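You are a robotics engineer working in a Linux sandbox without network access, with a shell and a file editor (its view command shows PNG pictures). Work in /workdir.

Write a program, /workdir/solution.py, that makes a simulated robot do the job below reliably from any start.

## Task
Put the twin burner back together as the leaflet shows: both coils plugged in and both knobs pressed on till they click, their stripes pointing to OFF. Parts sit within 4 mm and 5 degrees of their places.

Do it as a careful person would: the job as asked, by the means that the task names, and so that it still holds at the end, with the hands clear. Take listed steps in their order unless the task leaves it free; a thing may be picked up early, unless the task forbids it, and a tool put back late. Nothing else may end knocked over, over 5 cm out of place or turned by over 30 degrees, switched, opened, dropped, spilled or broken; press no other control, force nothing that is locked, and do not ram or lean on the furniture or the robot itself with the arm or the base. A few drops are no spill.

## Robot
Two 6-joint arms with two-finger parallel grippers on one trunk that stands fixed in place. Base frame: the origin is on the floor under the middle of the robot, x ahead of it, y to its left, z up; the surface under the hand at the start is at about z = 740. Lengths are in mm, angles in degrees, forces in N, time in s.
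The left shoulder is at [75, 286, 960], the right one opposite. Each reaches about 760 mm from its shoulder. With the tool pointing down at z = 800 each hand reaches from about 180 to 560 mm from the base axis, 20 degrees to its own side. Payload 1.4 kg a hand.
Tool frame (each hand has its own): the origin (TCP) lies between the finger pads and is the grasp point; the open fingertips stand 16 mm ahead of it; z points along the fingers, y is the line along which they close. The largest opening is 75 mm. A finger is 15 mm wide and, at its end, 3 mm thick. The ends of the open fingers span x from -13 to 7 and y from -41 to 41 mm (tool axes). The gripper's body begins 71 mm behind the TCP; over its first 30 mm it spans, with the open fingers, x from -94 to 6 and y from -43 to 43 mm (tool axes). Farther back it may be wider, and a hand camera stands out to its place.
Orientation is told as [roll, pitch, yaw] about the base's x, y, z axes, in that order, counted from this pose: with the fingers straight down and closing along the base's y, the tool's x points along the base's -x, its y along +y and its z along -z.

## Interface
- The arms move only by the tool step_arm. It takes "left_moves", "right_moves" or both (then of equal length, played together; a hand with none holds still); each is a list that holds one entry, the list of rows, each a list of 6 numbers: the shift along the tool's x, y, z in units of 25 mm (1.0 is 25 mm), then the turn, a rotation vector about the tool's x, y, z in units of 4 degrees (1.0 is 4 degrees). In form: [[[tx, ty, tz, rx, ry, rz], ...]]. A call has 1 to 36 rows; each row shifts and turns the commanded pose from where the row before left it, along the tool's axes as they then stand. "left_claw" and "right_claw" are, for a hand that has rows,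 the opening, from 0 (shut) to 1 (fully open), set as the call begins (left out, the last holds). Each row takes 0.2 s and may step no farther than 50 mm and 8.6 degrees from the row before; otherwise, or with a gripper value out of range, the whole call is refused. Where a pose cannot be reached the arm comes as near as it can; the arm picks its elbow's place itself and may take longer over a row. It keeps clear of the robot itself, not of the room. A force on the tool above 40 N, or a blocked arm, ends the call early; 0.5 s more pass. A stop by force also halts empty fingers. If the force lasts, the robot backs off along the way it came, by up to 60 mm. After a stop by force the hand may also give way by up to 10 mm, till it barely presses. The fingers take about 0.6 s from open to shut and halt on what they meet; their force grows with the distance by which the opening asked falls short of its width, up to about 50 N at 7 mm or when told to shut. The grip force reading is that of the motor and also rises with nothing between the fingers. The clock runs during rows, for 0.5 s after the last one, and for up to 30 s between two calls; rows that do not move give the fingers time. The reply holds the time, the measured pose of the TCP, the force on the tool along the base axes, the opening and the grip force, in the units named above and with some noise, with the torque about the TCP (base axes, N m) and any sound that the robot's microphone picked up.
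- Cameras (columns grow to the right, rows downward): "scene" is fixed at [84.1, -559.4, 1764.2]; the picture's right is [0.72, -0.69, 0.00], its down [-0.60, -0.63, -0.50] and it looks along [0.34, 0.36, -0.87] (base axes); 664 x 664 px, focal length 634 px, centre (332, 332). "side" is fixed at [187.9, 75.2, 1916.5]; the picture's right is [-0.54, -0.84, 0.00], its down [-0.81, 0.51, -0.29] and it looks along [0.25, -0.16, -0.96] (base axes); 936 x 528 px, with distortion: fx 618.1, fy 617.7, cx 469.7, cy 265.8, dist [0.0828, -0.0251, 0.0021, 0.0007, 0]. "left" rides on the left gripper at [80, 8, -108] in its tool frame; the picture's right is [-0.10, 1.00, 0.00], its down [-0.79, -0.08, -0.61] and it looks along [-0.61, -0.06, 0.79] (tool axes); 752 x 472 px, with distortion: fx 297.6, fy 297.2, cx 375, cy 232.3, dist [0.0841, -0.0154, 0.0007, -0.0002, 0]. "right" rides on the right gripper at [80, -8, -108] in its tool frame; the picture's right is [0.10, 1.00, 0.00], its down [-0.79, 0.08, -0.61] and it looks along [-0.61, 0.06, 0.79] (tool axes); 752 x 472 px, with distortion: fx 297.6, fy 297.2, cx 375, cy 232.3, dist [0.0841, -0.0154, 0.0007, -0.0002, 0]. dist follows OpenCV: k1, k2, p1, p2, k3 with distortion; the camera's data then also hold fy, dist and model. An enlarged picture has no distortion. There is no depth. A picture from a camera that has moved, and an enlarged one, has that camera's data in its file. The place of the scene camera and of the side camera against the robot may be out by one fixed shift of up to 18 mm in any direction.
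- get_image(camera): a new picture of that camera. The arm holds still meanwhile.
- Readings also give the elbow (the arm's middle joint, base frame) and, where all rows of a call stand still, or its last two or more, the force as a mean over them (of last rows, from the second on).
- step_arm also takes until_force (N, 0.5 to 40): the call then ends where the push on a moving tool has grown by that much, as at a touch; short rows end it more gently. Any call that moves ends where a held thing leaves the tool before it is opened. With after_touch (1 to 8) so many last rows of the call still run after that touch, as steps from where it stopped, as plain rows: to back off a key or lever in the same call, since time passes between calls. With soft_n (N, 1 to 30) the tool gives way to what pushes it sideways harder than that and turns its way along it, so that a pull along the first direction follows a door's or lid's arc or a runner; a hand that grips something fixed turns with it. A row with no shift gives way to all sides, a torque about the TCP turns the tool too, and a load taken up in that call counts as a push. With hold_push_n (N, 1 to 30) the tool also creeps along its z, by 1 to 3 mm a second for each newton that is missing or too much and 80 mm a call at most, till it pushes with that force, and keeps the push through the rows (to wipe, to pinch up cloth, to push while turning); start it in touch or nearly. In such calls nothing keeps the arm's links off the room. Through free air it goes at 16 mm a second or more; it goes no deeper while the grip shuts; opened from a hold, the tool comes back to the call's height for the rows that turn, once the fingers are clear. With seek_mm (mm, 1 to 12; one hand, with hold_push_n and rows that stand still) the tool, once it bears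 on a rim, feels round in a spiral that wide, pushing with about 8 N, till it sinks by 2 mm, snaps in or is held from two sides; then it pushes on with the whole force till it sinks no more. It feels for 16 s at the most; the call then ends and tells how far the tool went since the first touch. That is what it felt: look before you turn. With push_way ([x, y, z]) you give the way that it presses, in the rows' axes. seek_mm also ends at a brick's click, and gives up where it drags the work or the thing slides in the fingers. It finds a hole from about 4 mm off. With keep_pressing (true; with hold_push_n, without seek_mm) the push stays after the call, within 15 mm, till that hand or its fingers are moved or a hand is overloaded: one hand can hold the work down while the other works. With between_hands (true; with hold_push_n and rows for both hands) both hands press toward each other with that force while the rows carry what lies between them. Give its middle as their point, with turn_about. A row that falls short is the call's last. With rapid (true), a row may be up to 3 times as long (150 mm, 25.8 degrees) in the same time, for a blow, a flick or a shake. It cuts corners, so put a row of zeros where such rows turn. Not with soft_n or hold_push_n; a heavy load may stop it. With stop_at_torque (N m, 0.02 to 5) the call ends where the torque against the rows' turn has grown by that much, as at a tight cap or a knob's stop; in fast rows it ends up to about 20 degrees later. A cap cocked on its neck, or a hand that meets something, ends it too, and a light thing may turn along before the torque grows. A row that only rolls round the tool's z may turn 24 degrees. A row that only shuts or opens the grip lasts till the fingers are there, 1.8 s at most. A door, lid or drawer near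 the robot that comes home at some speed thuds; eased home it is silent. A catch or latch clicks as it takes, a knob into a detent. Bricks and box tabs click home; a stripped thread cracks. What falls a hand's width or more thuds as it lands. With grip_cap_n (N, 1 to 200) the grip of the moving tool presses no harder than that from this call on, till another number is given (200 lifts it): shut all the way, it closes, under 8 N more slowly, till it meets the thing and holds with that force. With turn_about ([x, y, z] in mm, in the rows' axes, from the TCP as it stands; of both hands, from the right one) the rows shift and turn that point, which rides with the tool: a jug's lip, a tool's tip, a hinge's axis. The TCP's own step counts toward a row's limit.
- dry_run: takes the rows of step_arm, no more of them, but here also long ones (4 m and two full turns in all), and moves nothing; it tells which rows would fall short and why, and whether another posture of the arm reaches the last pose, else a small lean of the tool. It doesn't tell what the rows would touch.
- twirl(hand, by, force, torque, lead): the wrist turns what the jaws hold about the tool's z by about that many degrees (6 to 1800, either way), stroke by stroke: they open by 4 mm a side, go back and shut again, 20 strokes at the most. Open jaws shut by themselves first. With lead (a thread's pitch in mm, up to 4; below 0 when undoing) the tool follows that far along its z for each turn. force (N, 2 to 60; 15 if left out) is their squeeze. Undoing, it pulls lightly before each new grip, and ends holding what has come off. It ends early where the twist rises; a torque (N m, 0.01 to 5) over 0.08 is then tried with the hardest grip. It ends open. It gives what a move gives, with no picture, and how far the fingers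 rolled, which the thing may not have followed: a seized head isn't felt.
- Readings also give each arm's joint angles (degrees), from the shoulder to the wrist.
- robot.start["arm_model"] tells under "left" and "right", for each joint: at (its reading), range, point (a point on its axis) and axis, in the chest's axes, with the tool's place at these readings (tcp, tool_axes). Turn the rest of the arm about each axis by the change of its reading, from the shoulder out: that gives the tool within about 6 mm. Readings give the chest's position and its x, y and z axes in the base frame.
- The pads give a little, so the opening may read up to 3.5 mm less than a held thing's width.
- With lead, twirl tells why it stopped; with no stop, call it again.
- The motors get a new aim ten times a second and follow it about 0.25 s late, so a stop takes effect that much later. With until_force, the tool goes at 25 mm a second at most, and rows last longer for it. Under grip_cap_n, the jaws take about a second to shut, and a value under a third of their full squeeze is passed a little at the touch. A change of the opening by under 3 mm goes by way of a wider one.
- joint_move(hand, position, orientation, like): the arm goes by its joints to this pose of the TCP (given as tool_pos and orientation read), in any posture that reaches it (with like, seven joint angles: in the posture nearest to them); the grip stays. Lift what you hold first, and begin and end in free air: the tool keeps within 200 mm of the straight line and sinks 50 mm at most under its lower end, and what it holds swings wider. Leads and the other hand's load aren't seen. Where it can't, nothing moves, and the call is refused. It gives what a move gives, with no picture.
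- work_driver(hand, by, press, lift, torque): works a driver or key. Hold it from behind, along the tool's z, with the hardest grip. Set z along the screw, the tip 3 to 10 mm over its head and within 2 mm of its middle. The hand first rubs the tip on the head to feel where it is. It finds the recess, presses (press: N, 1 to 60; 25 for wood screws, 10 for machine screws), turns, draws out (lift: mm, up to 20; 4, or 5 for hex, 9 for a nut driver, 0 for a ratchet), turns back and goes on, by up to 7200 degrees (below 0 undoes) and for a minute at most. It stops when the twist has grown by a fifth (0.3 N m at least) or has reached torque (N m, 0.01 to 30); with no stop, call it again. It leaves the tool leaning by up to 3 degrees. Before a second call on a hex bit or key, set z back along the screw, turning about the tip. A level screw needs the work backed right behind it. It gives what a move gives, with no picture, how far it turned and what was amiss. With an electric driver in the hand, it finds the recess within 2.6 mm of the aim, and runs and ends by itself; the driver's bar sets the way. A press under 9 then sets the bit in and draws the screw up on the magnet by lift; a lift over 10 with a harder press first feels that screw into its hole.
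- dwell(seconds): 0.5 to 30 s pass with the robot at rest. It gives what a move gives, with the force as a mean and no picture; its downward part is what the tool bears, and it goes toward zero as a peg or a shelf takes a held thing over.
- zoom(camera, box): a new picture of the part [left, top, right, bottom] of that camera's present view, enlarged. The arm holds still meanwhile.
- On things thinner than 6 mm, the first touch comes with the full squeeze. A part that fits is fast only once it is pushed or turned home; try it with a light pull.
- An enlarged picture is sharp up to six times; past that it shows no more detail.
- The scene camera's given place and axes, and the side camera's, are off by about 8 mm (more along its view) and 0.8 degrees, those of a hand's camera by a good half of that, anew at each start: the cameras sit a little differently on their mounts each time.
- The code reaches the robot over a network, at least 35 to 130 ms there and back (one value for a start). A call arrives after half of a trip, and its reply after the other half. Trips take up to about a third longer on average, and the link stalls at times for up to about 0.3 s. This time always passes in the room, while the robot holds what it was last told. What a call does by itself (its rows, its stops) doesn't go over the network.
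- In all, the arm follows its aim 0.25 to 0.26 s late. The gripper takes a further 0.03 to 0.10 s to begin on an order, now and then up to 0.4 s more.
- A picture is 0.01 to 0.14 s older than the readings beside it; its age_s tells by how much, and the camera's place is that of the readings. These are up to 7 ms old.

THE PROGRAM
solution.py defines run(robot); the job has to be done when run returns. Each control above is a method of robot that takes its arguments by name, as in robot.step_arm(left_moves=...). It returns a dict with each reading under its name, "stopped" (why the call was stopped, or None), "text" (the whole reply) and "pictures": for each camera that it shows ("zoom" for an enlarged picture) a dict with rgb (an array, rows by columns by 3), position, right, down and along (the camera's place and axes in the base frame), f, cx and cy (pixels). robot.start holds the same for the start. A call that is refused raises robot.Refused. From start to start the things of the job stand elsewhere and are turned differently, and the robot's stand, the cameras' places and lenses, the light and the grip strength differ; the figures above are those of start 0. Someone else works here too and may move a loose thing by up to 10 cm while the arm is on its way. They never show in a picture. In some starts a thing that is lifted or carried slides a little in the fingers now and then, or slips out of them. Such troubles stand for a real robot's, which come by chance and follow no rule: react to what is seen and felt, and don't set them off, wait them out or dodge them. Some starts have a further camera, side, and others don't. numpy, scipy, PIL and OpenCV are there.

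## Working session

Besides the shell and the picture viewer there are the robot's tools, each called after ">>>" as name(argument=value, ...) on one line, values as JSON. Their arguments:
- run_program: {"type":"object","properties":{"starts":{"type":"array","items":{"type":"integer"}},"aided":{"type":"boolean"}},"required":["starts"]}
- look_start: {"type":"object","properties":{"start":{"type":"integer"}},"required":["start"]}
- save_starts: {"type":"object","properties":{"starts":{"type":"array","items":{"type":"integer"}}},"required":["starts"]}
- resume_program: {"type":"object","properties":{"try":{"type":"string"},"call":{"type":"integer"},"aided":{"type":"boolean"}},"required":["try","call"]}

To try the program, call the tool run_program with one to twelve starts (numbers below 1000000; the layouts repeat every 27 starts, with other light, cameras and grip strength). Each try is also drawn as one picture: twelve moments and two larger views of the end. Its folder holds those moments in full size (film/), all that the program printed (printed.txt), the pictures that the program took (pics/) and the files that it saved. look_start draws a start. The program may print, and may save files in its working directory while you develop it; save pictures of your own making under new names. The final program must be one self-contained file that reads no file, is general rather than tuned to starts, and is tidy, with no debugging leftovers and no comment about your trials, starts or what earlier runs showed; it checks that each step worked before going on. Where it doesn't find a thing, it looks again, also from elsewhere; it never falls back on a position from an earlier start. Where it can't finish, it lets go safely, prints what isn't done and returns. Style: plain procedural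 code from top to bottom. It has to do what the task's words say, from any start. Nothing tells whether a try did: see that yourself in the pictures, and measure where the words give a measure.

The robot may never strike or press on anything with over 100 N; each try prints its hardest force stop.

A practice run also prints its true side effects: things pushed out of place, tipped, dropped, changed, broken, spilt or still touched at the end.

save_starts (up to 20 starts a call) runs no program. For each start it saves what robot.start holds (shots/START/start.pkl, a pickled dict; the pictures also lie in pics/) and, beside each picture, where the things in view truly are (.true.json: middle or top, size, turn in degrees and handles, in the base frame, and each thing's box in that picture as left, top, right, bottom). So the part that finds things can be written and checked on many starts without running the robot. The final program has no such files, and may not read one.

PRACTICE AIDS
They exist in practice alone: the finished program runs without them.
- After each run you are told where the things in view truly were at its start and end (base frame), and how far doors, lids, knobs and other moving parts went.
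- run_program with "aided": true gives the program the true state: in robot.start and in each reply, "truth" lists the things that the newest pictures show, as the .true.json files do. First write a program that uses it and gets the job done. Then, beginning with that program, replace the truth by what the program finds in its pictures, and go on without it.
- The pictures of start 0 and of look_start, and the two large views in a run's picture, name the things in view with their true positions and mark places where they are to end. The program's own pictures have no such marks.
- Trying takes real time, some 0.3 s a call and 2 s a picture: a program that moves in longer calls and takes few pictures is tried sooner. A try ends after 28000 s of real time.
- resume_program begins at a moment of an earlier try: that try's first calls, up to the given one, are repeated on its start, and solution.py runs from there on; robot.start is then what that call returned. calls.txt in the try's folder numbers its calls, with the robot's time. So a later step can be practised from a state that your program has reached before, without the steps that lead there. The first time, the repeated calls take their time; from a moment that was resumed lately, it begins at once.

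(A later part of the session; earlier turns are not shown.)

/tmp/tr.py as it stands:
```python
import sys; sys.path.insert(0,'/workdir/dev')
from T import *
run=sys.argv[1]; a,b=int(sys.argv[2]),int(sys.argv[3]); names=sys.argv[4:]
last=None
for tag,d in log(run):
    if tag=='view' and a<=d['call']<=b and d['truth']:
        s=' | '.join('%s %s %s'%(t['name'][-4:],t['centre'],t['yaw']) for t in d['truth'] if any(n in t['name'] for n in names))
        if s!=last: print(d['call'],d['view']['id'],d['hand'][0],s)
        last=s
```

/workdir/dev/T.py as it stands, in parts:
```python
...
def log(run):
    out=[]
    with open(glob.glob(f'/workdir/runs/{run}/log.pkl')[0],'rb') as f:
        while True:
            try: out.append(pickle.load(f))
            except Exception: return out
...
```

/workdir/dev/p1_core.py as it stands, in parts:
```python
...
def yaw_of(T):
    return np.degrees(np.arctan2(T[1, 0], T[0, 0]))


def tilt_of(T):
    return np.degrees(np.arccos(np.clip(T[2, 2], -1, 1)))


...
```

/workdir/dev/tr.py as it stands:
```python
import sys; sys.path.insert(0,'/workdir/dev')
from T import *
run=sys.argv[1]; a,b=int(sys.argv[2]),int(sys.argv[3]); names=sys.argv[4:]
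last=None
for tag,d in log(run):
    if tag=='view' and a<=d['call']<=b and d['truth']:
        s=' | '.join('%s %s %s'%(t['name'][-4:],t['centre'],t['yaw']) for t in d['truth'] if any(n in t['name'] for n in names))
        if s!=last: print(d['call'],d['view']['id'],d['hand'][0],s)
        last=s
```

```bash
cd /workdir/dev; ls -la ../runs/025_start67501/log.pkl; cat > tb.py <<'E'
from T import *
# brief timeline: best fit per view
run=sys.argv[1]; a=int(sys.argv[2]); b=int(sys.argv[3]); L=log(run); best={}
for t,d in L:
    if t=='fit' and d['U']:
        k=(d['U'][0][0],d['by'])
        if k not in best or d['result']['share']>best[k]['result']['share']: best[k]=d
for t,d in L:
    if not a<=d['call']<=b: continue
    if t=='fit' and d['U'] and best[(d['U'][0][0],d['by'])] is d:
        r=d['result']; print(d['call'],'v%d'%d['U'][0][0],d['by'],'%.2f %d'%(r['share'],r['count']),r['pose'][:3,3].round(1),'yaw %.0f tilt %.1f'%(yaw_of(r['pose']),tilt_of(r['pose'])))
    elif t=='msg': print(d['call'],'MSG',d['text'][:110])
    elif t=='state': print(d['call'],'STATE',d['name'])
E
./py tb.py 025_start67501 150 290; ./py tr.py 025_start67501 150 290 coil | cut -c1-130
```

```text
-rw-r--r-- 1 agent agent 77218058 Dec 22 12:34 ../runs/025_start67501/log.pkl
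151 MSG draw [-0.8  1.  -0.4  0.3 -0.  -0.8] [-0.5 -0.9  0. ]
155 v56 track_base 0.86 220 [362.2 -99.6 798. ] yaw -2 tilt 0.0
156 v57 find_laid 0.98 47 [ 357.6 -200.4  778.6] yaw -2 tilt 0.0
156 MSG inspect ring -1 0.9 [ 0.2 -0.2  1.2  0.1  0.1  0. ]
156 STATE n4
160 v59 measure 0.65 220 [627.3  34.3 744.7] yaw -1 tilt 1.0
162 MSG spot hub 0 [453.2 293.9 748. ] [453.2 278.9 748. ]
165 v61 measure 0.61 150 [625.7  28.  742.9] yaw -2 tilt 1.5
167 v62 measure 0.50 108 [626.   28.1 743.9] yaw -0 tilt 1.0
167 MSG FAIL coil the coil is not where it was seen
174 v63 measure 0.65 210 [628.8  34.5 745.4] yaw -1 tilt 1.0
176 MSG spot hub 0 [453.2 293.9 748. ] [453.2 278.9 748. ]
179 v65 measure 0.59 144 [626.5  29.9 743.2] yaw -2 tilt 1.3
181 v66 measure 0.49 106 [626.8  30.5 743.8] yaw -1 tilt 1.2
181 MSG FAIL coil the coil is not where it was seen
188 v67 measure 0.66 215 [628.2  35.5 743.1] yaw -1 tilt 1.2
191 MSG spot hub 0 [ 313.6 -484.9  748. ] [ 358.6 -454.9  748. ]
194 v69 measure 0.70 165 [633.   30.  745.6] yaw -2 tilt 0.9
196 v70 measure 0.59 122 [632.8  30.2 746. ] yaw -2 tilt 0.9
199 v71 measure 0.49 91 [634.9  33.  744.5] yaw -2 tilt 0.8
199 MSG FAIL coil the coil is not where it was seen
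206 v72 measure 0.43 127 [625.1  22.5 737.1] yaw -119 tilt 1.5
208 v74 measure 0.77 246 [614.1  17.1 746.7] yaw 0 tilt 1.0
210 MSG spot hub 0 [ 313.6 -484.9  748. ] [ 358.6 -454.9  748. ]
213 v76 measure 0.71 170 [645.7  15.1 746. ] yaw 1 tilt 0.7
215 v77 measure 0.63 133 [645.2  15.1 746. ] yaw 2 tilt 0.8
220 v78 measure 0.54 107 [645.4  14.9 747.8] yaw 2 tilt 0.6
220 MSG pick off hub [-1.1 -2.8  7.6  0.4 -1.  -0.4] q [ 23.3  80.7  29.3  29.   63.3 -28.8]
221 MSG FAIL coil the fingers missed the coil
228 v79 measure 0.20 54 [624.1  12.3 762.9] yaw 161 tilt 1.4
230 v81 measure 0.76 196 [653.7  27.1 748.3] yaw 13 tilt 0.6
233 MSG spot hub 0 [453.2 293.9 748. ] [453.2 278.9 748. ]
236 v83 measure 0.58 140 [648.2  27.7 742.9] yaw 15 tilt 1.1
238 v84 measure 0.38 78 [649.4  27.1 741.9] yaw 11 tilt 2.9
238 MSG FAIL coil the coil is not where it was seen
245 v85 measure 0.19 61 [650.   35.1 736.2] yaw 18 tilt 1.4
247 v87 measure 0.60 198 [628.5  41.3 746.2] yaw 14 tilt 1.5
249 MSG spot hub 0 [453.2 293.9 748. ] [453.2 278.9 748. ]
252 v89 measure 0.60 152 [627.5  38.  743.5] yaw 14 tilt 1.4
254 v90 measure 0.58 129 [627.7  36.7 743.6] yaw 14 tilt 1.2
258 v91 measure 0.43 82 [627.3  38.3 742.5] yaw 11 tilt 2.7
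258 MSG FAIL coil the coil is not where it was seen
265 v92 measure 0.23 68 [618.7  41.7 731.9] yaw 113 tilt 1.4
267 v94 measure 0.61 201 [602.9  52.9 746.3] yaw 15 tilt 1.6
270 v95 measure 0.65 190 [603.7  53.  744.2] yaw 15 tilt 1.6
272 v96 measure 0.53 126 [604.2  52.  743.9] yaw 15 tilt 1.3
276 v97 measure 0.54 118 [603.7  52.1 743.2] yaw 15 tilt 1.4
276 MSG pick off coil [ 3.2 -2.3  1.9 -0.7 -0.6 -0.3] q [ 23.2  68.3  50.3  30.5  84.4 -11.2]
279 v98 measure 0.58 124 [602.6  54.1 758.8] yaw 19 tilt 1.8
279 MSG hold coil 0.6 5.5 [ 2.4  0.2 -1.9 -2.8  0.  -3.6] w 25.0
282 v99 measure 0.68 147 [346.4   3.2 840. ] yaw -2 tilt 0.8
282 MSG hold coil 0.6 0.8 [ 0.5  0.2 -0.3  0.  -0.3 -0.2] w 25.0
282 v99 track_base 0.57 55 [ 360.8 -100.2  799.6] yaw -2 tilt 0.1
284 v100 measure 0.69 150 [345.2   2.7 820.9] yaw -1 tilt 0.5
284 MSG hold coil 0.7 0.5 [-0.   0.   0.2  0.3  0.3  0.1] w 25.0
284 v100 track_base 0.86 137 [ 361.4 -102.6  798.3] yaw -2 tilt 0.3
287 v101 measure 0.67 145 [347.5  -1.  814.5] yaw -1 tilt 0.6
287 MSG hold coil 0.7 0.8 [ 0.2  0.1 -0.4 -0.6 -0.1 -0.3] w 25.0
287 v101 line_up 0.63 181 [346.4  -0.5 814.9] yaw -2 tilt 0.5
287 v101 track_base 0.82 170 [ 362.5 -103.1  799. ] yaw -2 tilt 0.2
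287 MSG off [-19.9   1.2   6.7   0.2  -0.3   0.2] miss 1.8
155 56 r coil [646.0, 37.0, 755.0] -90.0 | coil [646.0, -217.0, 755.0] -90.0
174 63 l coil [647.0, 39.0, 755.0] -91.0 | coil [646.0, -217.0, 755.0] -90.0
188 67 l coil [647.0, 40.0, 755.0] -91.0 | coil [646.0, -217.0, 755.0] -90.0
206 72 r coil [630.0, 26.0, 755.0] -89.0 | coil [646.0, -217.0, 755.0] -90.0
213 76 r coil [660.0, 24.0, 755.0] -88.0 | coil [646.0, -217.0, 755.0] -90.0
220 78 r coil [659.0, 24.0, 755.0] -87.0 | coil [646.0, -217.0, 755.0] -90.0
228 79 r coil [668.0, 39.0, 755.0] -76.0 | coil [646.0, -217.0, 755.0] -90.0
245 85 l coil [647.0, 49.0, 755.0] -76.0 | coil [646.0, -217.0, 755.0] -90.0
265 92 l coil [621.0, 60.0, 755.0] -75.0 | coil [646.0, -217.0, 755.0] -90.0
279 98 l coil [618.0, 64.0, 767.0] -71.0 | coil [646.0, -217.0, 755.0] -90.0
282 99 l coil [364.0, 8.0, 845.0] -92.0 | coil [646.0, -217.0, 755.0] -90.0
284 100 l coil [363.0, 7.0, 827.0] -92.0 | coil [646.0, -217.0, 755.0] -90.0
286 101 l coil [364.0, 3.0, 820.0] -92.0 | coil [646.0, -217.0, 755.0] -90.0
287 102 l coil [365.0, 3.0, 820.0] -92.0 | coil [646.0, -217.0, 755.0] -90.0
290 103 l coil [365.0, 2.0, 816.0] -93.0 | coil [646.0, -217.0, 755.0] -90.0
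```

```bash
cd /workdir/dev; ls; wc -l p*.py; cat final.sh mk.sh
```

```text
T.py
d0_log.py
e1.py
e2.py
e3.py
e4.py
e5.py
ed.py
feas.py
final.sh
gather.py
kin.py
logw.py
mk.sh
models0.py
mont.py
mov0.py
p1_core.py
p2_see.py
p3_cal.py
p4_find.py
p5_hand.py
p6_job.py
pl.py
py
res.py
sv.py
tb.py
tl.py
tools.py
tr.py
undef.py
vis.py
x0.py
x1.py
x2.py
  372 p1_core.py
  420 p2_see.py
  109 p3_cal.py
  150 p4_find.py
  270 p5_hand.py
  366 p6_job.py
    5 pl.py
 1692 total
#!/bin/bash
cd /workdir/dev; cat p[0-9]_*.py | grep -vE "^\s*(say|note)\(" > ../solution.py; ./py -m py_compile ../solution.py; rm -rf ../__pycache__; ./py undef.py
#!/bin/bash
cd /workdir/dev; cat p[0-9]_*.py "$@" > ../solution.py; ./py -m py_compile ../solution.py; rm -rf ../__pycache__
```

```bash
cd /workdir/dev; cat p5_hand.py
```

```text
# ---------------------------------------------------------------- picking up and putting down

CLEAR = DECK + 36      # whatever travels keeps above this height
TIPS = (-2.5, 0, 13)   # the middle of the fingertips in the tool's frame
OPENING = dict(bowl=32, ring=36, coil=42, hub=42, knob=26, skirt=52, pinch=50)
GRIPPED = dict(bowl=(8, 20), ring=(11, 20), coil=(21, 30), hub=(21, 30), knob=(7, 16), skirt=(27, 38), pinch=(7, 36))


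def take_turn(cell, arm):
    """Moves the other arm out of this one's way."""
    for other in cell['arms']:
        if other is not arm and np.linalg.norm(tool_pose(other)[:2, 3] - parking(other)[:2, 3]) > 40:
            travel(other, posture(other, parking(other)), still=0)


def travel(arm, q, hangs=20.0, **options):
    """Goes to a posture over everything on the table; hangs tells how far the fingers or their load reach under the TCP."""
    now, goal, floor = tool_pose(arm), tool_pose(arm, q), CLEAR + hangs
    arm['learnt'] *= 0.6
    if now[2, 3] < floor - 5:
        checked(glide(arm, raised(arm, now, floor), step=20, still=0))
    if not arm['aim_known']:
        reset_aim(arm)
    if goal[2, 3] < floor - 5:
        checked(swing(arm, solve(arm, raised(arm, goal, floor), q)[0], floor, **dict(options, still=0)))
        return checked(glide(arm, goal, step=16, **options))
    return checked(swing(arm, q, floor, **options))


def go_and_view(cell, arm, place, away, **options):
    """Takes a hand, with its fingers shut, to where its camera sees a place. Tells whether it has such a posture."""
    q = viewpoint(arm, place, away, **options)
    if q is not None:
        take_turn(cell, arm)
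        travel(arm, q, opening=0, still=3)
    return q is not None


def drawn_in(arm, T, by):
    return shifted(T, -by * unit(np.r_[T[:2, 3] - arm['points'][0, :2], 0]))


def within_reach(arm, T, elbow):
    """The pose, drawn in as far as it takes to keep the elbow bent by so many degrees."""
    for by in (0, 1.5, 3, 4.5, 6, 8, 10, 13, 16, 20, 27, 35, 50):
        q = posture(arm, drawn_in(arm, T, by), 0)
        if q is not None and q[2] > np.radians(elbow):
            return drawn_in(arm, T, by)
    return T


def raised(arm, T, height):
    return within_reach(arm, shifted(T, UP * (height - T[2, 3])), 40)


def reachable(arm, T):
    q = posture(arm, T, 1)
    if q is None:
        raise Failure('a pose is out of reach')
    return q


def grip_pose(yaw, lean, place, pad, lowest):
    """The tool with the point pad (mm along the fingertips' edge) over the place and no part of them under lowest."""
    R = pointing(yaw, lean)
    T = frame(R, np.array(place) - R @ [pad, 0, 16])
    return shifted(T, UP * max(0, lowest - apply(T, [[4, 0, 16], [-9, 0, 16]])[:, 2].min()))


def grips(arm, pose, style):
    """Ways to hold a part, as pairs of a cost and a tool pose in the part's frame, the cheapest first."""
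    ahead, options = wrap(bearing(arm, pose[:3, 3]) - yaw_of(pose)), []
    if style in ('bowl', 'ring'):
        radius, height = dict(bowl=(71.0, 18.5), ring=(76.5, 3.0 if on_burner(pose) else 1.0))[style]
        for angle, hand, lean in itertools.product(range(0, 360, 15), (90, -90), range(0, 41, 8)):
            place = spin(angle) @ [radius, 0, height]
            options.append((lean + 0.08 * abs(wrap(angle + hand - ahead)), grip_pose(angle + hand, lean, place, -2.5, max(1, height - lean / 12))))
    elif style in ('coil', 'hub'):
        yaws = (0, 60, -60, 50, -50) + (style == 'hub') * (-10, 10, -20, 20, -30, 30, 120, -120, 180)
        for yaw, lean in itertools.product(yaws, range(16, 47 if style == 'hub' else 32, 3)):
            options.append((lean + 0.3 * abs(yaw), grip_pose(yaw, lean, [0, 0, 4], -4.5, 1)))
    elif style == 'knob':
        for lean in range(0, 21, 5):
            options.append((2 * lean, grip_pose(0, lean, [0, 0, 10], -2.5, 10)))
    elif style == 'skirt':
        for twist, lean in itertools.product((0, -15, 15, -30, 30, -60, 60, -90, 90), range(0, 58, 2)):
            options.append((lean + 0.1 * abs(twist), grip_pose(ahead + twist, lean, [0, 0, 1], -2.5 + lean / 9, 1)))
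    else:
        for twist, lean in itertools.product((0, -10, 10), range(44, 62, 2)):
            options.append((lean + 0.1 * abs(twist), grip_pose(ahead + twist, lean, [0, 0, 16], -2.5, 14.5)))
    return sorted(options, key=lambda pair: pair[0])


def hand_for(pose, grip, style):
    """The tool's pose for a grip. Where both fingertips go down to the ground, the hand does not follow the part's tilt."""
    T, level = pose @ grip, frame(spin(yaw_of(pose)), pose[:3, 3]) @ grip
    return shifted(level, apply(T, TIPS) - apply(level, TIPS)) if style in ('ring', 'skirt', 'pinch') else T


def keeps_clear(cell, T):
    """Whether the hand and its camera stay off the burner, the table, the robot's platform and what stands beside the work."""
    P = apply(T, np.vstack([brick((8, -90), (-60, 0, 60), (-58, -100)), brick((73, 99), (-22, 0, 22), (-104, -131)),
                            brick((8,), (-30, 30), (-30,)), brick((5, -95), (-50, 50), (-230,))]))
    x, y, z = apply(inverse(cell['base']), P).T
    over = (x > BASE['near'] - 10) & (x < BASE['far'] + 10) & (np.abs(y) < BASE['end'] + 10)
    floor = np.where(over, np.where((x < BASE['block_x'] - 10) | (np.abs(np.abs(y) - BASE['well_y']) < 34), 27, 6), BOARD - DECK + 4)
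    platform = (P[:, 0] < 165) & (np.abs(P[:, 1]) < 450) & (P[:, 2] < 900)
    return bool(np.all((z > floor) & (np.abs(y) < 570) & ~platform))


def strain(cell, arm, T, above=30):
    """How awkward work at a tool pose is, as a stretched arm moves coarsely; infinite where it cannot be done."""
    q = posture(arm, T) if keeps_clear(cell, T) else None
    if q is None or posture(arm, shifted(T, above * UP), 2) is None:
        return np.inf
    return 1.2 * max(0, 54 - np.degrees(q[2]), np.degrees(q[2]) - 138)


def choose_grip(cell, kind, pose, style, seats, least=np.inf):
    """The easiest way to take a part from where it lies to one of the seats: an arm, a grip and that seat, or None."""
    best = None
    for arm in sorted(cell['arms'], key=lambda arm: distance(arm, pose[:3, 3])):
        for cost, grip in grips(arm, pose, style):
            T = hand_for(pose, grip, style)
            cost += max(0, distance(arm, pose[:3, 3]) - distance(arm['other'], pose[:3, 3])) / 10
            cost += 15 * sum(np.abs(gap(T, missed)).max() < 20 for missed in cell['missed'])
            crowded = kind in ('bowl', 'ring') and any(np.linalg.norm(T[:2, 3] - spot[:2]) < 55 for spot in cell['clutter'])
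            cost += np.inf if crowded or cost >= least else strain(cell, arm, T)
            for more, seat in seats(arm, grip) if cost < least else ():
                total = cost + more + (strain(cell, arm, seat @ grip, 45) if cost + more < least else 0)
                if total < least:
                    best, least = (arm, grip, seat), total
    return best


def refind(cell, arm, kind, pose, doubt, span=0):
    """Measures anew a loose part near the hand, as far as the burner does not hide it."""
    view, shade = look_at_part(cell, arm, kind, pose, 6 + span)
    E = EDGES[kind](apply(inverse(pose), view['pose'][:3, 3]), shade)
    if is_free(view, project(view, apply(pose, E[:, :3]))).sum() < 25:
        return pose
    for more, wider in ((1, span), (2, span + 10)):
        found = measure_loose(view, kind, pose, np.array(LYING[kind]) * doubt * more, shade, wider)
        if is_good(found, kind) or (found['share'] > 0.75 and found['count'] > 15):
            return found['pose']
    raise Failure('the %s is not where it was seen' % kind)


def pick(cell, arm, kind, pose, grip, style):
    """Closes in on a loose part, looking at it at each stage, and lifts it. Low parts are taken with the fingertips on the ground."""
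    goal = lambda: hand_for(pose, grip, style)
    above = lambda height: within_reach(arm, shifted(goal(), height * UP), 29)
    cell['last seen'] = [(arm, pose[:3, 3])]
    cell['missed'].append(goal())
    take_turn(cell, arm)
    travel(arm, reachable(arm, raised(arm, goal(), goal()[2, 3] + 45)), opening=OPENING[style])
    pose = refind(cell, arm, kind, pose, 1, 20 if kind == 'knob' else 14)
    checked(glide(arm, above(24 if style == 'knob' else 14), step=8))
    pose = refind(cell, arm, kind, pose, 0.3)
    settle(arm, above(18 if style == 'knob' else 9), TIPS, (0.7, 0.7, 0.3, 0.3, 0.3, 0.3), 1.8, 2)
    if style in ('bowl', 'knob', 'pinch') or on_burner(pose):
        checked(glide(arm, above(0), step=4, free=style == 'bowl'))
        settle(arm, above(0), TIPS, (0.5, 0.5, 1, 0.3, 0.3, 0.3), 1.1, 3, free=style == 'bowl')
    else:
        for deeper in (2.5, 4):
            checked(glide(arm, above(-deeper), step=4, free=False))
            if gap(goal(), tool_pose(arm))[2] < 0.5:
                break
    pose = refind(cell, arm, kind, pose, 0.2)
    if style == 'pinch':
        settle(arm, above(0), TIPS, (0.4, 0.4, 1, 0.1, 0.1, 0.1), 1.3, 3, free=False)
    say('pick off', style, gap(goal(), tool_pose(arm)), 'q', np.degrees(arm['q']))
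    held = inverse(tool_pose(arm)) @ pose
    by_tips = style == 'pinch' or (style == 'skirt' and distance(arm, pose[:3, 3]) > distance(arm, apply(tool_pose(arm), [4, 0, 16])) + 3)
    set_opening(arm, 0, 9 if by_tips else 5, grip_cap_n=7 if by_tips else 200)
    if not GRIPPED[style][0] < arm['width'] < GRIPPED[style][1] + 6:
        raise Failure('the fingers missed the %s' % kind)
    cell['missed'].pop()
    arm.update(load=kind, held=held, origin=pose, first_hold=held)
    checked(glide(arm, raised(arm, tool_pose(arm), tool_pose(arm)[2, 3] + (35 if kind == 'bowl' else 18)), step=5))
    measure_hold(arm, look_closely(arm, surround(kind, load_pose(arm), 8)), ANY if on_burner(pose) else VIVID, 2.5)


def load_pose(arm):
    return tool_pose(arm) @ arm['held']


def measure_hold(arm, view, shade, doubt=1.0):
    """Measures anew how the part sits in the fingers, where it may have slid or swung. A great change takes a clear sight."""
    kind, held = arm['load'], arm['held']
    if arm['width'] < 4:
        raise Failure('the %s has slipped out of the fingers' % kind)
    spread = np.array([1.5, 1.5, 1.5, 2, 2, 0.01 if kind in ('bowl', 'ring') else 2]) * doubt
    pads = apply(inverse(held), TIPS)
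    found = measure(view, kind, view['tool'] @ held, spread, shade, pivot=pads)
    if found['share'] < 0.72:
        swung = [view['tool'] @ nudged(held, [0, 0, 0, a, b, 0], np.array(TIPS)) for a in range(-30, 31, 5) for b in (-16, -8, 0, 8, 16)]
        other = measure(view, kind, view['tool'] @ held, 2 * spread, shade, 10, swung, pads)
        found = other if other['share'] > found['share'] + 0.06 else found
    change = np.linalg.norm(gap(view['tool'] @ held, found['pose']))
    if is_good(found, kind) and (change < 3 * doubt or found['share'] > (0.55 if shade == VIVID else 0.68)):
        arm['held'] = inverse(view['tool']) @ found['pose']
    say('hold', kind, round(found['share'], 2), round(change, 1), gap(held, arm['held']), 'w', arm['width'])


def track_base(cell, views):
    """Measures anew where the burner stands, as seen from this posture; looks farther round if it has moved."""
    model, base = (lambda eye: base_edges(eye, open_sides(cell, 'bowl'), open_sides(cell, 'knob'))), cell['base']
    found = fit(model, views, base, (2.5, 2.5, 1.5, 0.3, 0.3, 0.6), (8, 5, 3, 2))
    if found['share'] < 0.55:
        guesses = [nudged(base, [0, 0, 0, 0, 0, yaw], base[:3, 3]) for yaw in (-3, -1.5, 0, 1.5, 3)]
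        start = snap(model, from_above(views[0], base[:3, 3], (170, 240), 1.0), guesses, 9)[0][1]
        other = fit(model, views, start, (4, 4, 2, 0.4, 0.4, 1.5), (8, 5, 3, 2))
        found = other if other['share'] > max(0.55, found['share'] + 0.1) and other['count'] > 50 else found
    if found['share'] < 0.45 or found['count'] < 20:
        say('base not seen', found['share'], found['count'])
        return False
    cell['base'] = found['pose']
    return True


def hull_of(kind):
    coil = [drum((70, 7), (70, 15)), brick((96, COIL['tip']), (-14, 14), (5.5, 9))] + coil_solids()
    return dict(bowl=[drum((45, 0), (78, 20), (78, 23))], ring=[], coil=coil, knob=knob_solids())[kind]


def lowest(kind, pose):
    return apply(pose, np.vstack(hull_of(kind) or [drum((RING['r'], 0))]))[:, 2].min()


def hanging(arm):
    """How far the held part reaches under the TCP; a bowl may yet swing down."""
    return tool_pose(arm)[2, 3] - lowest(arm['load'], load_pose(arm)) + (12 if arm['load'] == 'bowl' else 0)


def let_go(arm, opening, rise=35):
    set_opening(arm, opening, 4)
    arm['load'] = None
    checked(glide(arm, raised(arm, tool_pose(arm), tool_pose(arm)[2, 3] + rise), step=8, still=1))


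def bare_spot(view, place, radius):
    """The spot near a place with the most even colour round it, so off a board's edge; None if something lies there."""
    disc = np.vstack([r * rays(r // 2 + 6) for r in range(radius, 0, -10)])

    def unevenness(spot):
        u = project(view, spot + disc)
        rgb = sample(view['rgb'], u[:, None])[is_free(view, u), 0] + 5
        return np.ptp(rgb / rgb.sum(1, keepdims=True), axis=0).max() + np.linalg.norm(spot - place) / 1500 if len(rgb) > 0.8 * len(u) else np.inf

    spot = min((place + [x, y, 0] for x, y in itertools.product(range(-45, 46, 15), repeat=2)), key=unevenness)
    crowded = any(np.linalg.norm(spot - dark) < radius + 20 for dark in dark_spots(view, place[:2], (200, 200)))
    return None if crowded or unevenness(spot) == np.inf else spot


def set_down(cell, arm, pose, grip):
    """Puts the held part down at a pose. If it has swung away from the planned grip, it is turned back as far as the arm can."""
    for share in (0, 0.25, 0.5, 0.75, 1):
        goal = between(pose @ inverse(arm['held']), pose @ grip, share)
        goal = shifted(goal, UP * (lowest(arm['load'], pose) - lowest(arm['load'], goal @ arm['held'])))
        if strain(cell, arm, goal, 45) < np.inf:
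            break
    cell['last seen'] = [(arm, pose[:3, 3])]
    travel(arm, reachable(arm, raised(arm, goal, goal[2, 3] + 45)), hangs=hanging(arm))
    checked(glide(arm, within_reach(arm, shifted(goal, 10 * UP), 35), step=8))
    settle(arm, within_reach(arm, shifted(goal, 7 * UP), 35), arm['held'][:3, 3], (0.2, 0.2, 0.5, 0.6, 0.6, 0.1), 1.5, 2)
    checked(glide(arm, within_reach(arm, shifted(goal, 0.5 * UP), 35), step=3, free=False))
    let_go(arm, arm['width'] + 14)
```

```bash
cd /workdir/dev; cat p6_job.py
```

```text
# ---------------------------------------------------------------- the job

SEAT_HEIGHT = dict(bowl=-19.5, ring=0.3, coil=8.9, knob=1.0)
AHEAD = np.array([1.0, 0.0, 0.0])
# Grips for bringing a part nearer: the style, by how much the fingertips may fall short, and the highest cost.
SECOND_GRIPS = dict(coil=[('hub', 0, np.inf)],
                    knob=[('skirt', 0, 95), ('skirt', 6, 125), ('pinch', 0, np.inf), ('pinch', 7, np.inf), ('pinch', 14, np.inf)])


def seat_of(cell, kind, side):
    """Where a part belongs, in the burner's frame."""
    x, y = (BASE['stem_x'], side * BASE['stem_y']) if kind == 'knob' else (0, side * BASE['well_y'])
    if kind == 'ring':
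        x, y = cell['done']['bowl', side][:2, 3]
    return frame(p=[x, y, SEAT_HEIGHT[kind]])


def open_sides(cell, kind):
    return [side for side in (1, -1) if (kind, side) not in cell['done']]


def side_of(seat):
    return 1 if seat[1, 3] > 0 else -1


def seats_for(cell, kind):
    """The poses in which a part may end, with their costs, for an arm and a grip. Round parts may be turned."""
    def seats(arm, grip):
        turns = [arm['side'] * yaw - 180 - yaw_of(grip) for yaw in (-15, -40, 10, -65, 35, -90)] if kind in ('bowl', 'ring') else [0]
        return [(k + (side != arm['side']) * (2 if kind == 'knob' else 15), cell['base'] @ seat_of(cell, kind, side) @ frame(spin(yaw)))
                for side in open_sides(cell, kind) for k, yaw in enumerate(turns)]
    return seats


def rests_for(places):
    """Poses on the table from which a coil or a knob is easy to take, with their costs."""
    return lambda arm, grip: [(0.3 * abs(twist) + abs(distance(arm, place) - 350) / 10, frame(spin(bearing(arm, place) + twist), place))
                              for place in places for twist in sorted(range(-180, 180, 20), key=abs)]


def bring_nearer(cell, kind, pose):
    """Moves a part that cannot go straight to its seat to where a bowl or a ring lay. Tells whether it could be reached."""
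    places = [(a + b) / 2 for a, b in itertools.combinations_with_replacement(cell['vacant'], 2) if abs(a[1] - b[1]) < 250]
    nearest = min(cell['arms'], key=lambda arm: distance(arm, pose[:3, 3]))
    for style, short, most in SECOND_GRIPS.get(kind, ()):
        while choice := choose_grip(cell, kind, drawn_in(nearest, pose, short), style, rests_for(places), most):
            arm, grip, rest = choice
            places = [place for place in places if np.any(place != rest[:3, 3])]
            spot = bare_spot(look(arm), rest[:3, 3], dict(coil=85, knob=40)[kind]) if go_and_view(cell, arm, rest[:3, 3], 300) else None
            say('spot', style, short, rest[:3, 3], spot)
            if spot is not None and strain(cell, arm, frame(rest[:3, :3], spot) @ grip) < np.inf:
                pick(cell, arm, kind, pose, grip, style)
                set_down(cell, arm, frame(rest[:3, :3], spot), grip)
                return True
    return False


def fetch(cell, kind):
    """Finds a loose part and picks it up so that it can go to a free seat. Gives the arm and that seat."""
    for _ in range(3):
        for pose in search(cell, cell['arms'][open_sides(cell, kind)[0] < 0], kind):
            choice = choose_grip(cell, kind, pose, kind, seats_for(cell, kind), dict(coil=55, knob=42).get(kind, np.inf))
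            if choice is not None:
                arm, grip, seat = choice
                pick(cell, arm, kind, pose, grip, kind)
                return arm, inverse(cell['base']) @ seat
            if bring_nearer(cell, kind, pose):
                break
        else:
            break
    raise Failure('no %s was found within reach' % kind)


def tool_goal(cell, arm, seat, offset):
    return cell['base'] @ shifted(seat, offset) @ inverse(arm['held'])


def off_seat(cell, arm, seat):
    return gap(seat, inverse(cell['base']) @ load_pose(arm))


def line_up(cell, arm, region=None):
    """Measures anew where the held part and the burner are, with a closer look at a region of the burner."""
    kind = arm['load']
    views = [look(arm)] + ([] if region is None else [look_closely(arm, apply(cell['base'], region))])
    measure_hold(arm, views[-1 if kind == 'knob' else 0], ANY)
    if kind == 'coil' and region is not None:
        found = fit(lambda eye: coil_edges(eye, ANY), views, load_pose(arm), (1, 1, 1, 1, 1, 1), (6, 4, 3, 2), 10 * UP)
        if is_good(found, kind):
            arm['held'] = inverse(tool_pose(arm)) @ found['pose']
    return track_base(cell, [without(view, load_pose(arm), hull_of(kind), 0.7) for view in views])


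def bring(cell, arm, seat, stops):
    """Brings the held part towards its seat by way of these offsets, looking at each."""
    for stage, offset in enumerate(stops):
        goal = tool_goal(cell, arm, seat, offset)
        if stage == 0:
            travel(arm, reachable(arm, goal), hangs=hanging(arm))
        else:
            checked(glide(arm, goal, step=6))
        if not line_up(cell, arm) and stage == 0:
            cell['base lost'] = True
            raise Failure('the burner is not where it was seen')


def push_home(cell, arm, seat, way):
    """Pushes the held part along a way to its seat, harder and harder, till it snaps in or plainly sticks."""
    to_go, extra = [], np.zeros(6)
    while len(to_go) < 16 and not arm['snapped']:
        to_go.append(-off_seat(cell, arm, seat)[:3] @ way)
        say('push', off_seat(cell, arm, seat), 'trail', np.degrees(arm['aim'] - arm['q']), np.array(arm['reply'].get(arm['hand'] + '_mean force', 0)))
        if to_go[-1] < -4 or (len(to_go) > 4 and to_go[-5] - to_go[-1] < 1.2 and to_go[-1] > 7):
            break
        q = solve(arm, tool_goal(cell, arm, seat, way * (4 - to_go[-1])), arm['q'])[0]
        lead, firm = leads(arm, q), np.clip((q - arm['q']) / np.radians(0.15), -1, 1)
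        if aim_at(arm, q + lead.mean(0) + firm * (lead[1] - lead[0]) / 2 + extra)['stopped']:
            break
        extra += 0.7 * (q - arm['q'])
    say('pushed', arm['load'], off_seat(cell, arm, seat), arm['snapped'], len(to_go))
    relax(arm)


def draw_back(cell, arm, seat, way):
    """Pulls the held part out of its seat, harder and harder. Tells whether it came."""
    for back in (18, 26, 32):
        glide(arm, tool_goal(cell, arm, seat, -back * way), step=3, free=False)
        came = off_seat(cell, arm, seat)[:3] @ way < -15
        if came:
            break
    relax(arm)
    return came


def align(cell, arm, seat, offset, within, free):
    """Lines the prongs of a coil or the bore of a knob up at an offset from the seat. Tells whether they came near it."""
    if arm['load'] == 'coil':
        point, weight, region = [COIL['tip'], 0, COIL['lead_z']], (0.3, 1, 0.9, 0.4, 0.8, 0.5), brick((70, 125), (-35, 35), (-9, 16))
    else:
        point, weight, region = [0, 0, 0], (1, 1, 0.25, 0.5, 0.5, 0.5), brick((-25, 25), (-45, 45), (0, 70))
    checked(glide(arm, tool_goal(cell, arm, seat, offset), step=3, free=free))
    for _ in range(3):
        settle(arm, tool_goal(cell, arm, seat, offset), apply(arm['held'], point), weight, within, 5, free)
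        line_up(cell, arm, apply(seat, region))
        miss = np.linalg.norm(miss_of(arm, tool_goal(cell, arm, seat, offset), apply(arm['held'], point), weight))
        say('off', off_seat(cell, arm, seat), 'miss', miss)
        if miss < 2 * within or (miss > 7 and not free):
            break
    return miss < 7


def fasten(cell, arm, seat, way, stops):
    """Lines the held part up at each stop and pushes it home; tries again a little aside if it sticks."""
    arm['snapped'] = False
    for across, up in ((0, 0), (0, 0), (1.2, 0.6), (-1.2, 0.6), (0, -1.0)):
        aside = np.array([0, across, up] if way[0] else [up, across, 0])
        if all(align(cell, arm, seat, aside + offset, within, offset is not stops[-1][0]) for offset, within in stops):
            push_home(cell, arm, seat, way)
            if arm['snapped'] or not draw_back(cell, arm, seat, way):
                return
    raise Failure('the %s did not snap in' % arm['load'])


def find_laid(cell, view, model, pose, span, spread):
    """Finds a thing that lies on the burner within span mm of a pose. Poses are in the burner's frame."""
    guess = cell['base'] @ pose
    start = snap(model, from_above(view, guess[:3, 3], (125 + span,) * 2, 1.0), [guess], span, blur=1.5)[0][1]
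    found = fit(model, [view], start, spread, (7, 5, 3, 2))
    return dict(found, pose=inverse(cell['base']) @ found['pose'])


def inspect(cell, arm, kind, side):
    """Looks down on a part that has been let go of. Gives its pose in the burner's frame, or None if it is not near its seat."""
    seat = seat_of(cell, kind, side)
    if not go_and_view(cell, arm, (cell['base'] @ seat)[:3, 3], 220 if kind == 'knob' else 320, off=19):
        raise Failure('the %s cannot be seen' % kind)
    track_base(cell, [without(look(arm), cell['base'] @ seat, hull_of(kind), 1)])
    view = look_closely(arm, surround(kind, cell['base'] @ seat, 20))
    model = laid_ring_edges if kind == 'ring' else lambda eye: EDGES[kind](eye, ANY)
    found = find_laid(cell, view, model, seat, 35, [3, 3, 1.5, 1.5, 1.5, 0.01 if kind in ('bowl', 'ring') else 4])
    if kind == 'ring':
        bowl = find_laid(cell, view, hole_edges, frame(p=np.r_[seat[:2, 3], SEAT_HEIGHT['bowl']]), 5, (2, 2, 0.01, 0.01, 0.01, 0.01))
        if bowl['share'] > 0.7:
            cell['done']['bowl', side] = bowl['pose']
    say('inspect', kind, side, round(found['share'], 2), gap(seat_of(cell, kind, side), found['pose']))
    note('inspect', kind=kind, side=side, base=cell['base'], seat=seat, id=view['id'], pose=cell['base'] @ found['pose'])
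    return found['pose'] if is_good(found, kind) else None


def is_within(seat, pose, mm, degrees):
    off = np.full(6, np.inf) if pose is None else gap(seat, pose)
    return np.linalg.norm(off[:2]) < mm and abs(off[2]) < 6 and np.linalg.norm(off[3:]) < degrees


def rides_high(seat, ring):
    """Whether a ring rests on its bowl's rim and not on the deck."""
    return ring[2, 3] + RING['r'] * np.radians(tilt_of(ring)) > 2.9 or np.linalg.norm(gap(seat, ring)[:2]) > 2.3


def draw_ring_in(cell, arm, side, ring):
    """Draws a ring into its seat with the shut fingers from the inside. The bowl goes along as far as its well lets it."""
    seat, middle = seat_of(cell, 'ring', side), seat_of(cell, 'bowl', side)[:3, 3] * [1, 1, 0]
    high = rides_high(seat, ring)
    place, target = ring[:3, 3] * [1, 1, 0], seat[:3, 3] * [1, 1, 0] if high else middle
    way = unit(target - place)
    target = target + way * max(0, (middle - target) @ way + 1.7 * high)
    end = target + way * (RING['inner'] - 3.6) + UP * (7.5 if high else 5.5)
    tools = [grip_pose(np.degrees(np.arctan2(way[1], way[0])) + hand, lean, end, -2.5, end[2]) for lean in (0, 8, -8, 16) for hand in (90, -90)]
    tool = min(tools, key=lambda T: strain(cell, arm, cell['base'] @ T))
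    start = shifted(tool, place - target - 7 * way)
    travel(arm, reachable(arm, cell['base'] @ shifted(start, 15 * UP)), opening=0)
    found = find_laid(cell, look(arm), laid_ring_edges, ring, 8, (3, 3, 2, 0.4, 0.4, 0.01))
    say('draw sees', round(found['share'], 2), gap(ring, found['pose']))
    if found['share'] > 0.55:
        cell['base'] = cell['base'] @ frame(p=gap(ring, found['pose'])[:3])
    for goal in (start, tool):
        checked(glide(arm, cell['base'] @ goal, step=3, free=goal is start))
        settle(arm, cell['base'] @ goal, TIPS, (0.6, 0.6, 0.8, 0.1, 0.1, 0.1), 0.9, 3, goal is start)
        say('draw', gap(cell['base'] @ goal, tool_pose(arm)), way)
    checked(glide(arm, cell['base'] @ shifted(tool, 20 * UP - 15 * way), step=5, still=0))


def put_on(cell, kind):
    """Fetches a bowl or a ring and lets it go just above a free seat. Gives the arm and the side."""
    arm, seat = fetch(cell, kind)
    if not on_burner(arm['origin']) and all(np.linalg.norm(place - arm['origin'][:3, 3]) > 60 for place in cell['vacant']):
        cell['vacant'].append(np.r_[arm['origin'][:2, 3], BOARD])
    bring(cell, arm, seat, [UP * dict(bowl=50, ring=32)[kind], UP * dict(bowl=22, ring=12)[kind]])
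    opening = arm['width'] + 12
    tips = apply(seat @ inverse(arm['held']), brick((4, -9), (opening / 2 + 3, -opening / 2 - 3), (16,)))
    if kind == 'ring':
        drop = max(5.0, 4.0 - tips[:, 2].min())
        checked(glide(arm, tool_goal(cell, arm, seat, drop * UP), step=3))
        line_up(cell, arm)
        settle(arm, tool_goal(cell, arm, seat, drop * UP), arm['held'][:3, 3], (1, 1, 0.5, 0.7, 0.7, 0.1), 1.0, 5)
    else:
        drop = max(1.0, 2.0 - tips[:, 2].min())
        settle(arm, tool_goal(cell, arm, seat, (drop + 7) * UP), arm['held'][:3, 3], (1, 1, 0.3, 1, 1, 0.1), 1.0, 3)
        checked(glide(arm, tool_goal(cell, arm, seat, drop * UP), step=3, free=False))
    say('lay', kind, off_seat(cell, arm, seat), 'drop', drop)
    let_go(arm, opening)
    return arm, side_of(seat)


def lay(cell, kind):
    """Sets a bowl into its well or a ring over its bowl, and sees that it sits there."""
    (arm, side), cell['fumbled'] = cell['fumbled'] or put_on(cell, kind), None
    well = frame(p=[0, side * BASE['well_y'], SEAT_HEIGHT[kind]])
    for _ in range(6):
        pose = inspect(cell, arm, kind, side)
        if is_within(well, pose, 3.0, 3.5) and not (kind == 'ring' and rides_high(seat_of(cell, kind, side), pose)):
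            cell['done'][kind, side] = pose
            return
        if kind == 'bowl' or not is_within(well, pose, 35, 12):
            break
        draw_ring_in(cell, arm, side, pose)
    cell['last seen'].insert(0, (arm, (cell['base'] @ (well if pose is None else pose))[:3, 3]))
    raise Failure('the %s does not sit right' % kind)


def fix(cell, kind):
    """Slides a coil's prongs into its block, with its legs on the ring, or presses a knob onto its stem, stripe to OFF."""
    arm, seat = fetch(cell, kind)
    side = side_of(seat)
    if kind == 'coil':
        bring(cell, arm, seat, [[-20, 0, 32], [-20, 0, 14]])
        fasten(cell, arm, seat, AHEAD, [([-19, 0, 7], 1.6), ([-17, 0, 2.5], 1.0), ([-15.5, 0, 0.3], 0.7)])
    else:
        bring(cell, arm, seat, [60 * UP])
        fasten(cell, arm, seat, -UP, [(47 * UP, 1.5), (16 * UP, 0.7)])
    cell['done'][kind, side] = seat
    let_go(arm, arm['width'] + 16)
    pose = inspect(cell, arm, kind, side)
    seated = (pose is None or is_within(seat, pose, 8, 12)) if arm['snapped'] else is_within(seat, pose, 3.5, 5)
    if not seated:
        del cell['done'][kind, side]
        cell['last seen'] = [(arm, (cell['base'] @ (seat if pose is None else pose))[:3, 3])]
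        raise Failure('the %s does not sit right' % kind)


def find_base_again(cell):
    model, base = (lambda eye: base_edges(eye, open_sides(cell, 'bowl'), open_sides(cell, 'knob'))), cell['base']
    guesses = [nudged(base, [0, 0, 0, 0, 0, yaw], base[:3, 3]) for yaw in range(-30, 31, 3)]
    for arm in cell['arms']:
        if go_and_view(cell, arm, base[:3, 3], 330):
            view = look(arm)
            starts = snap(model, from_above(view, base[:3, 3], (260, 330)), guesses, 120, 4)
            found = max((fit(model, [view], T, (15, 15, 2, 0.5, 0.5, 4), (12, 8, 5, 3, 2)) for _, T in starts), key=lambda found: found['share'])
            if found['share'] > 0.6:
                cell['base'], cell['base lost'] = found['pose'], False
                return


def over_burner(cell, place):
    x, y, _ = apply(inverse(cell['base']), place)
    return abs(x) < BASE['far'] and abs(y) < BASE['end']


def put_back(cell, arm):
    """Sets the held part down where it was picked up; failing that, on what lies under it."""
    try:
        set_down(cell, arm, arm['origin'], inverse(arm['first_hold']))
    except Failure:
        if arm['load']:
            ground = DECK + 8 if over_burner(cell, load_pose(arm)[:3, 3]) else BOARD
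            glide(arm, shifted(tool_pose(arm), UP * min(0, ground - lowest(arm['load'], load_pose(arm)))), step=4, free=False)
            relax(arm)
            cell['last seen'] = [(arm, load_pose(arm)[:3, 3])]
            let_go(arm, arm['width'] + 14)


def recover(cell):
    """After a step that failed: puts back what a hand holds, notes where a lost part may lie, and draws the hands off."""
    for arm in cell['arms']:
        send(arm, [[0.0] * 6] * 2)
        if arm['load'] and arm['width'] > 4:
            put_back(cell, arm)
        elif arm['load']:
            kind, place, arm['load'] = arm['load'], load_pose(arm)[:3, 3], None
            over, side = over_burner(cell, place), side_of(inverse(cell['base']) @ frame(p=place))
            cell['last seen'] = [(arm, np.r_[place[:2], DECK if over else BOARD]), (arm, arm['origin'][:3, 3])]
            cell['fumbled'] = (arm, side) if over and kind in ('bowl', 'ring') and side in open_sides(cell, kind) else None
        elif tool_pose(arm)[2, 3] < CLEAR:
            let_go(arm, arm['width'] + 14)
    if cell['base lost']:
        find_base_again(cell)


def withdraw(cell):
    for arm in cell['arms']:
        travel(arm, reachable(arm, parking(arm)))


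def achieve(cell, step, *what):
    """Tries a step up to seven times, or till one more part is in place. Gives what went wrong last, or None."""
    trouble, before = None, len(cell['done'])
    for _ in range(7):
        try:
            if trouble:
                recover(cell)
            if len(cell['done']) == before:
                step(cell, *what)
            cell['last seen'], cell['missed'] = [], []
            return None
        except (Failure, cell['robot'].Refused) as failure:
            trouble = str(failure)
            say('FAIL', *what, trouble)
    return trouble


def run(robot):
    cell = {'robot': robot, 'arms': make_arms(robot), 'base': None, 'base lost': False, 'done': {},
            'clutter': [], 'vacant': [], 'last seen': [], 'missed': [], 'fumbled': None}
    trouble = achieve(cell, calibrate)
    for step, kind in ((lay, 'bowl'), (lay, 'ring'), (fix, 'coil'), (fix, 'knob')):
        while open_sides(cell, kind) and not trouble:
            trouble = achieve(cell, step, kind)
    if trouble:
        achieve(cell, recover)
        missing = ['%s %s' % (HANDS[side < 0], kind) for kind in EDGES for side in open_sides(cell, kind)]
        print('Not done: %s (%s).' % (', '.join(missing), trouble))
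    else:
        print('The burner is together.')
    achieve(cell, withdraw)
```

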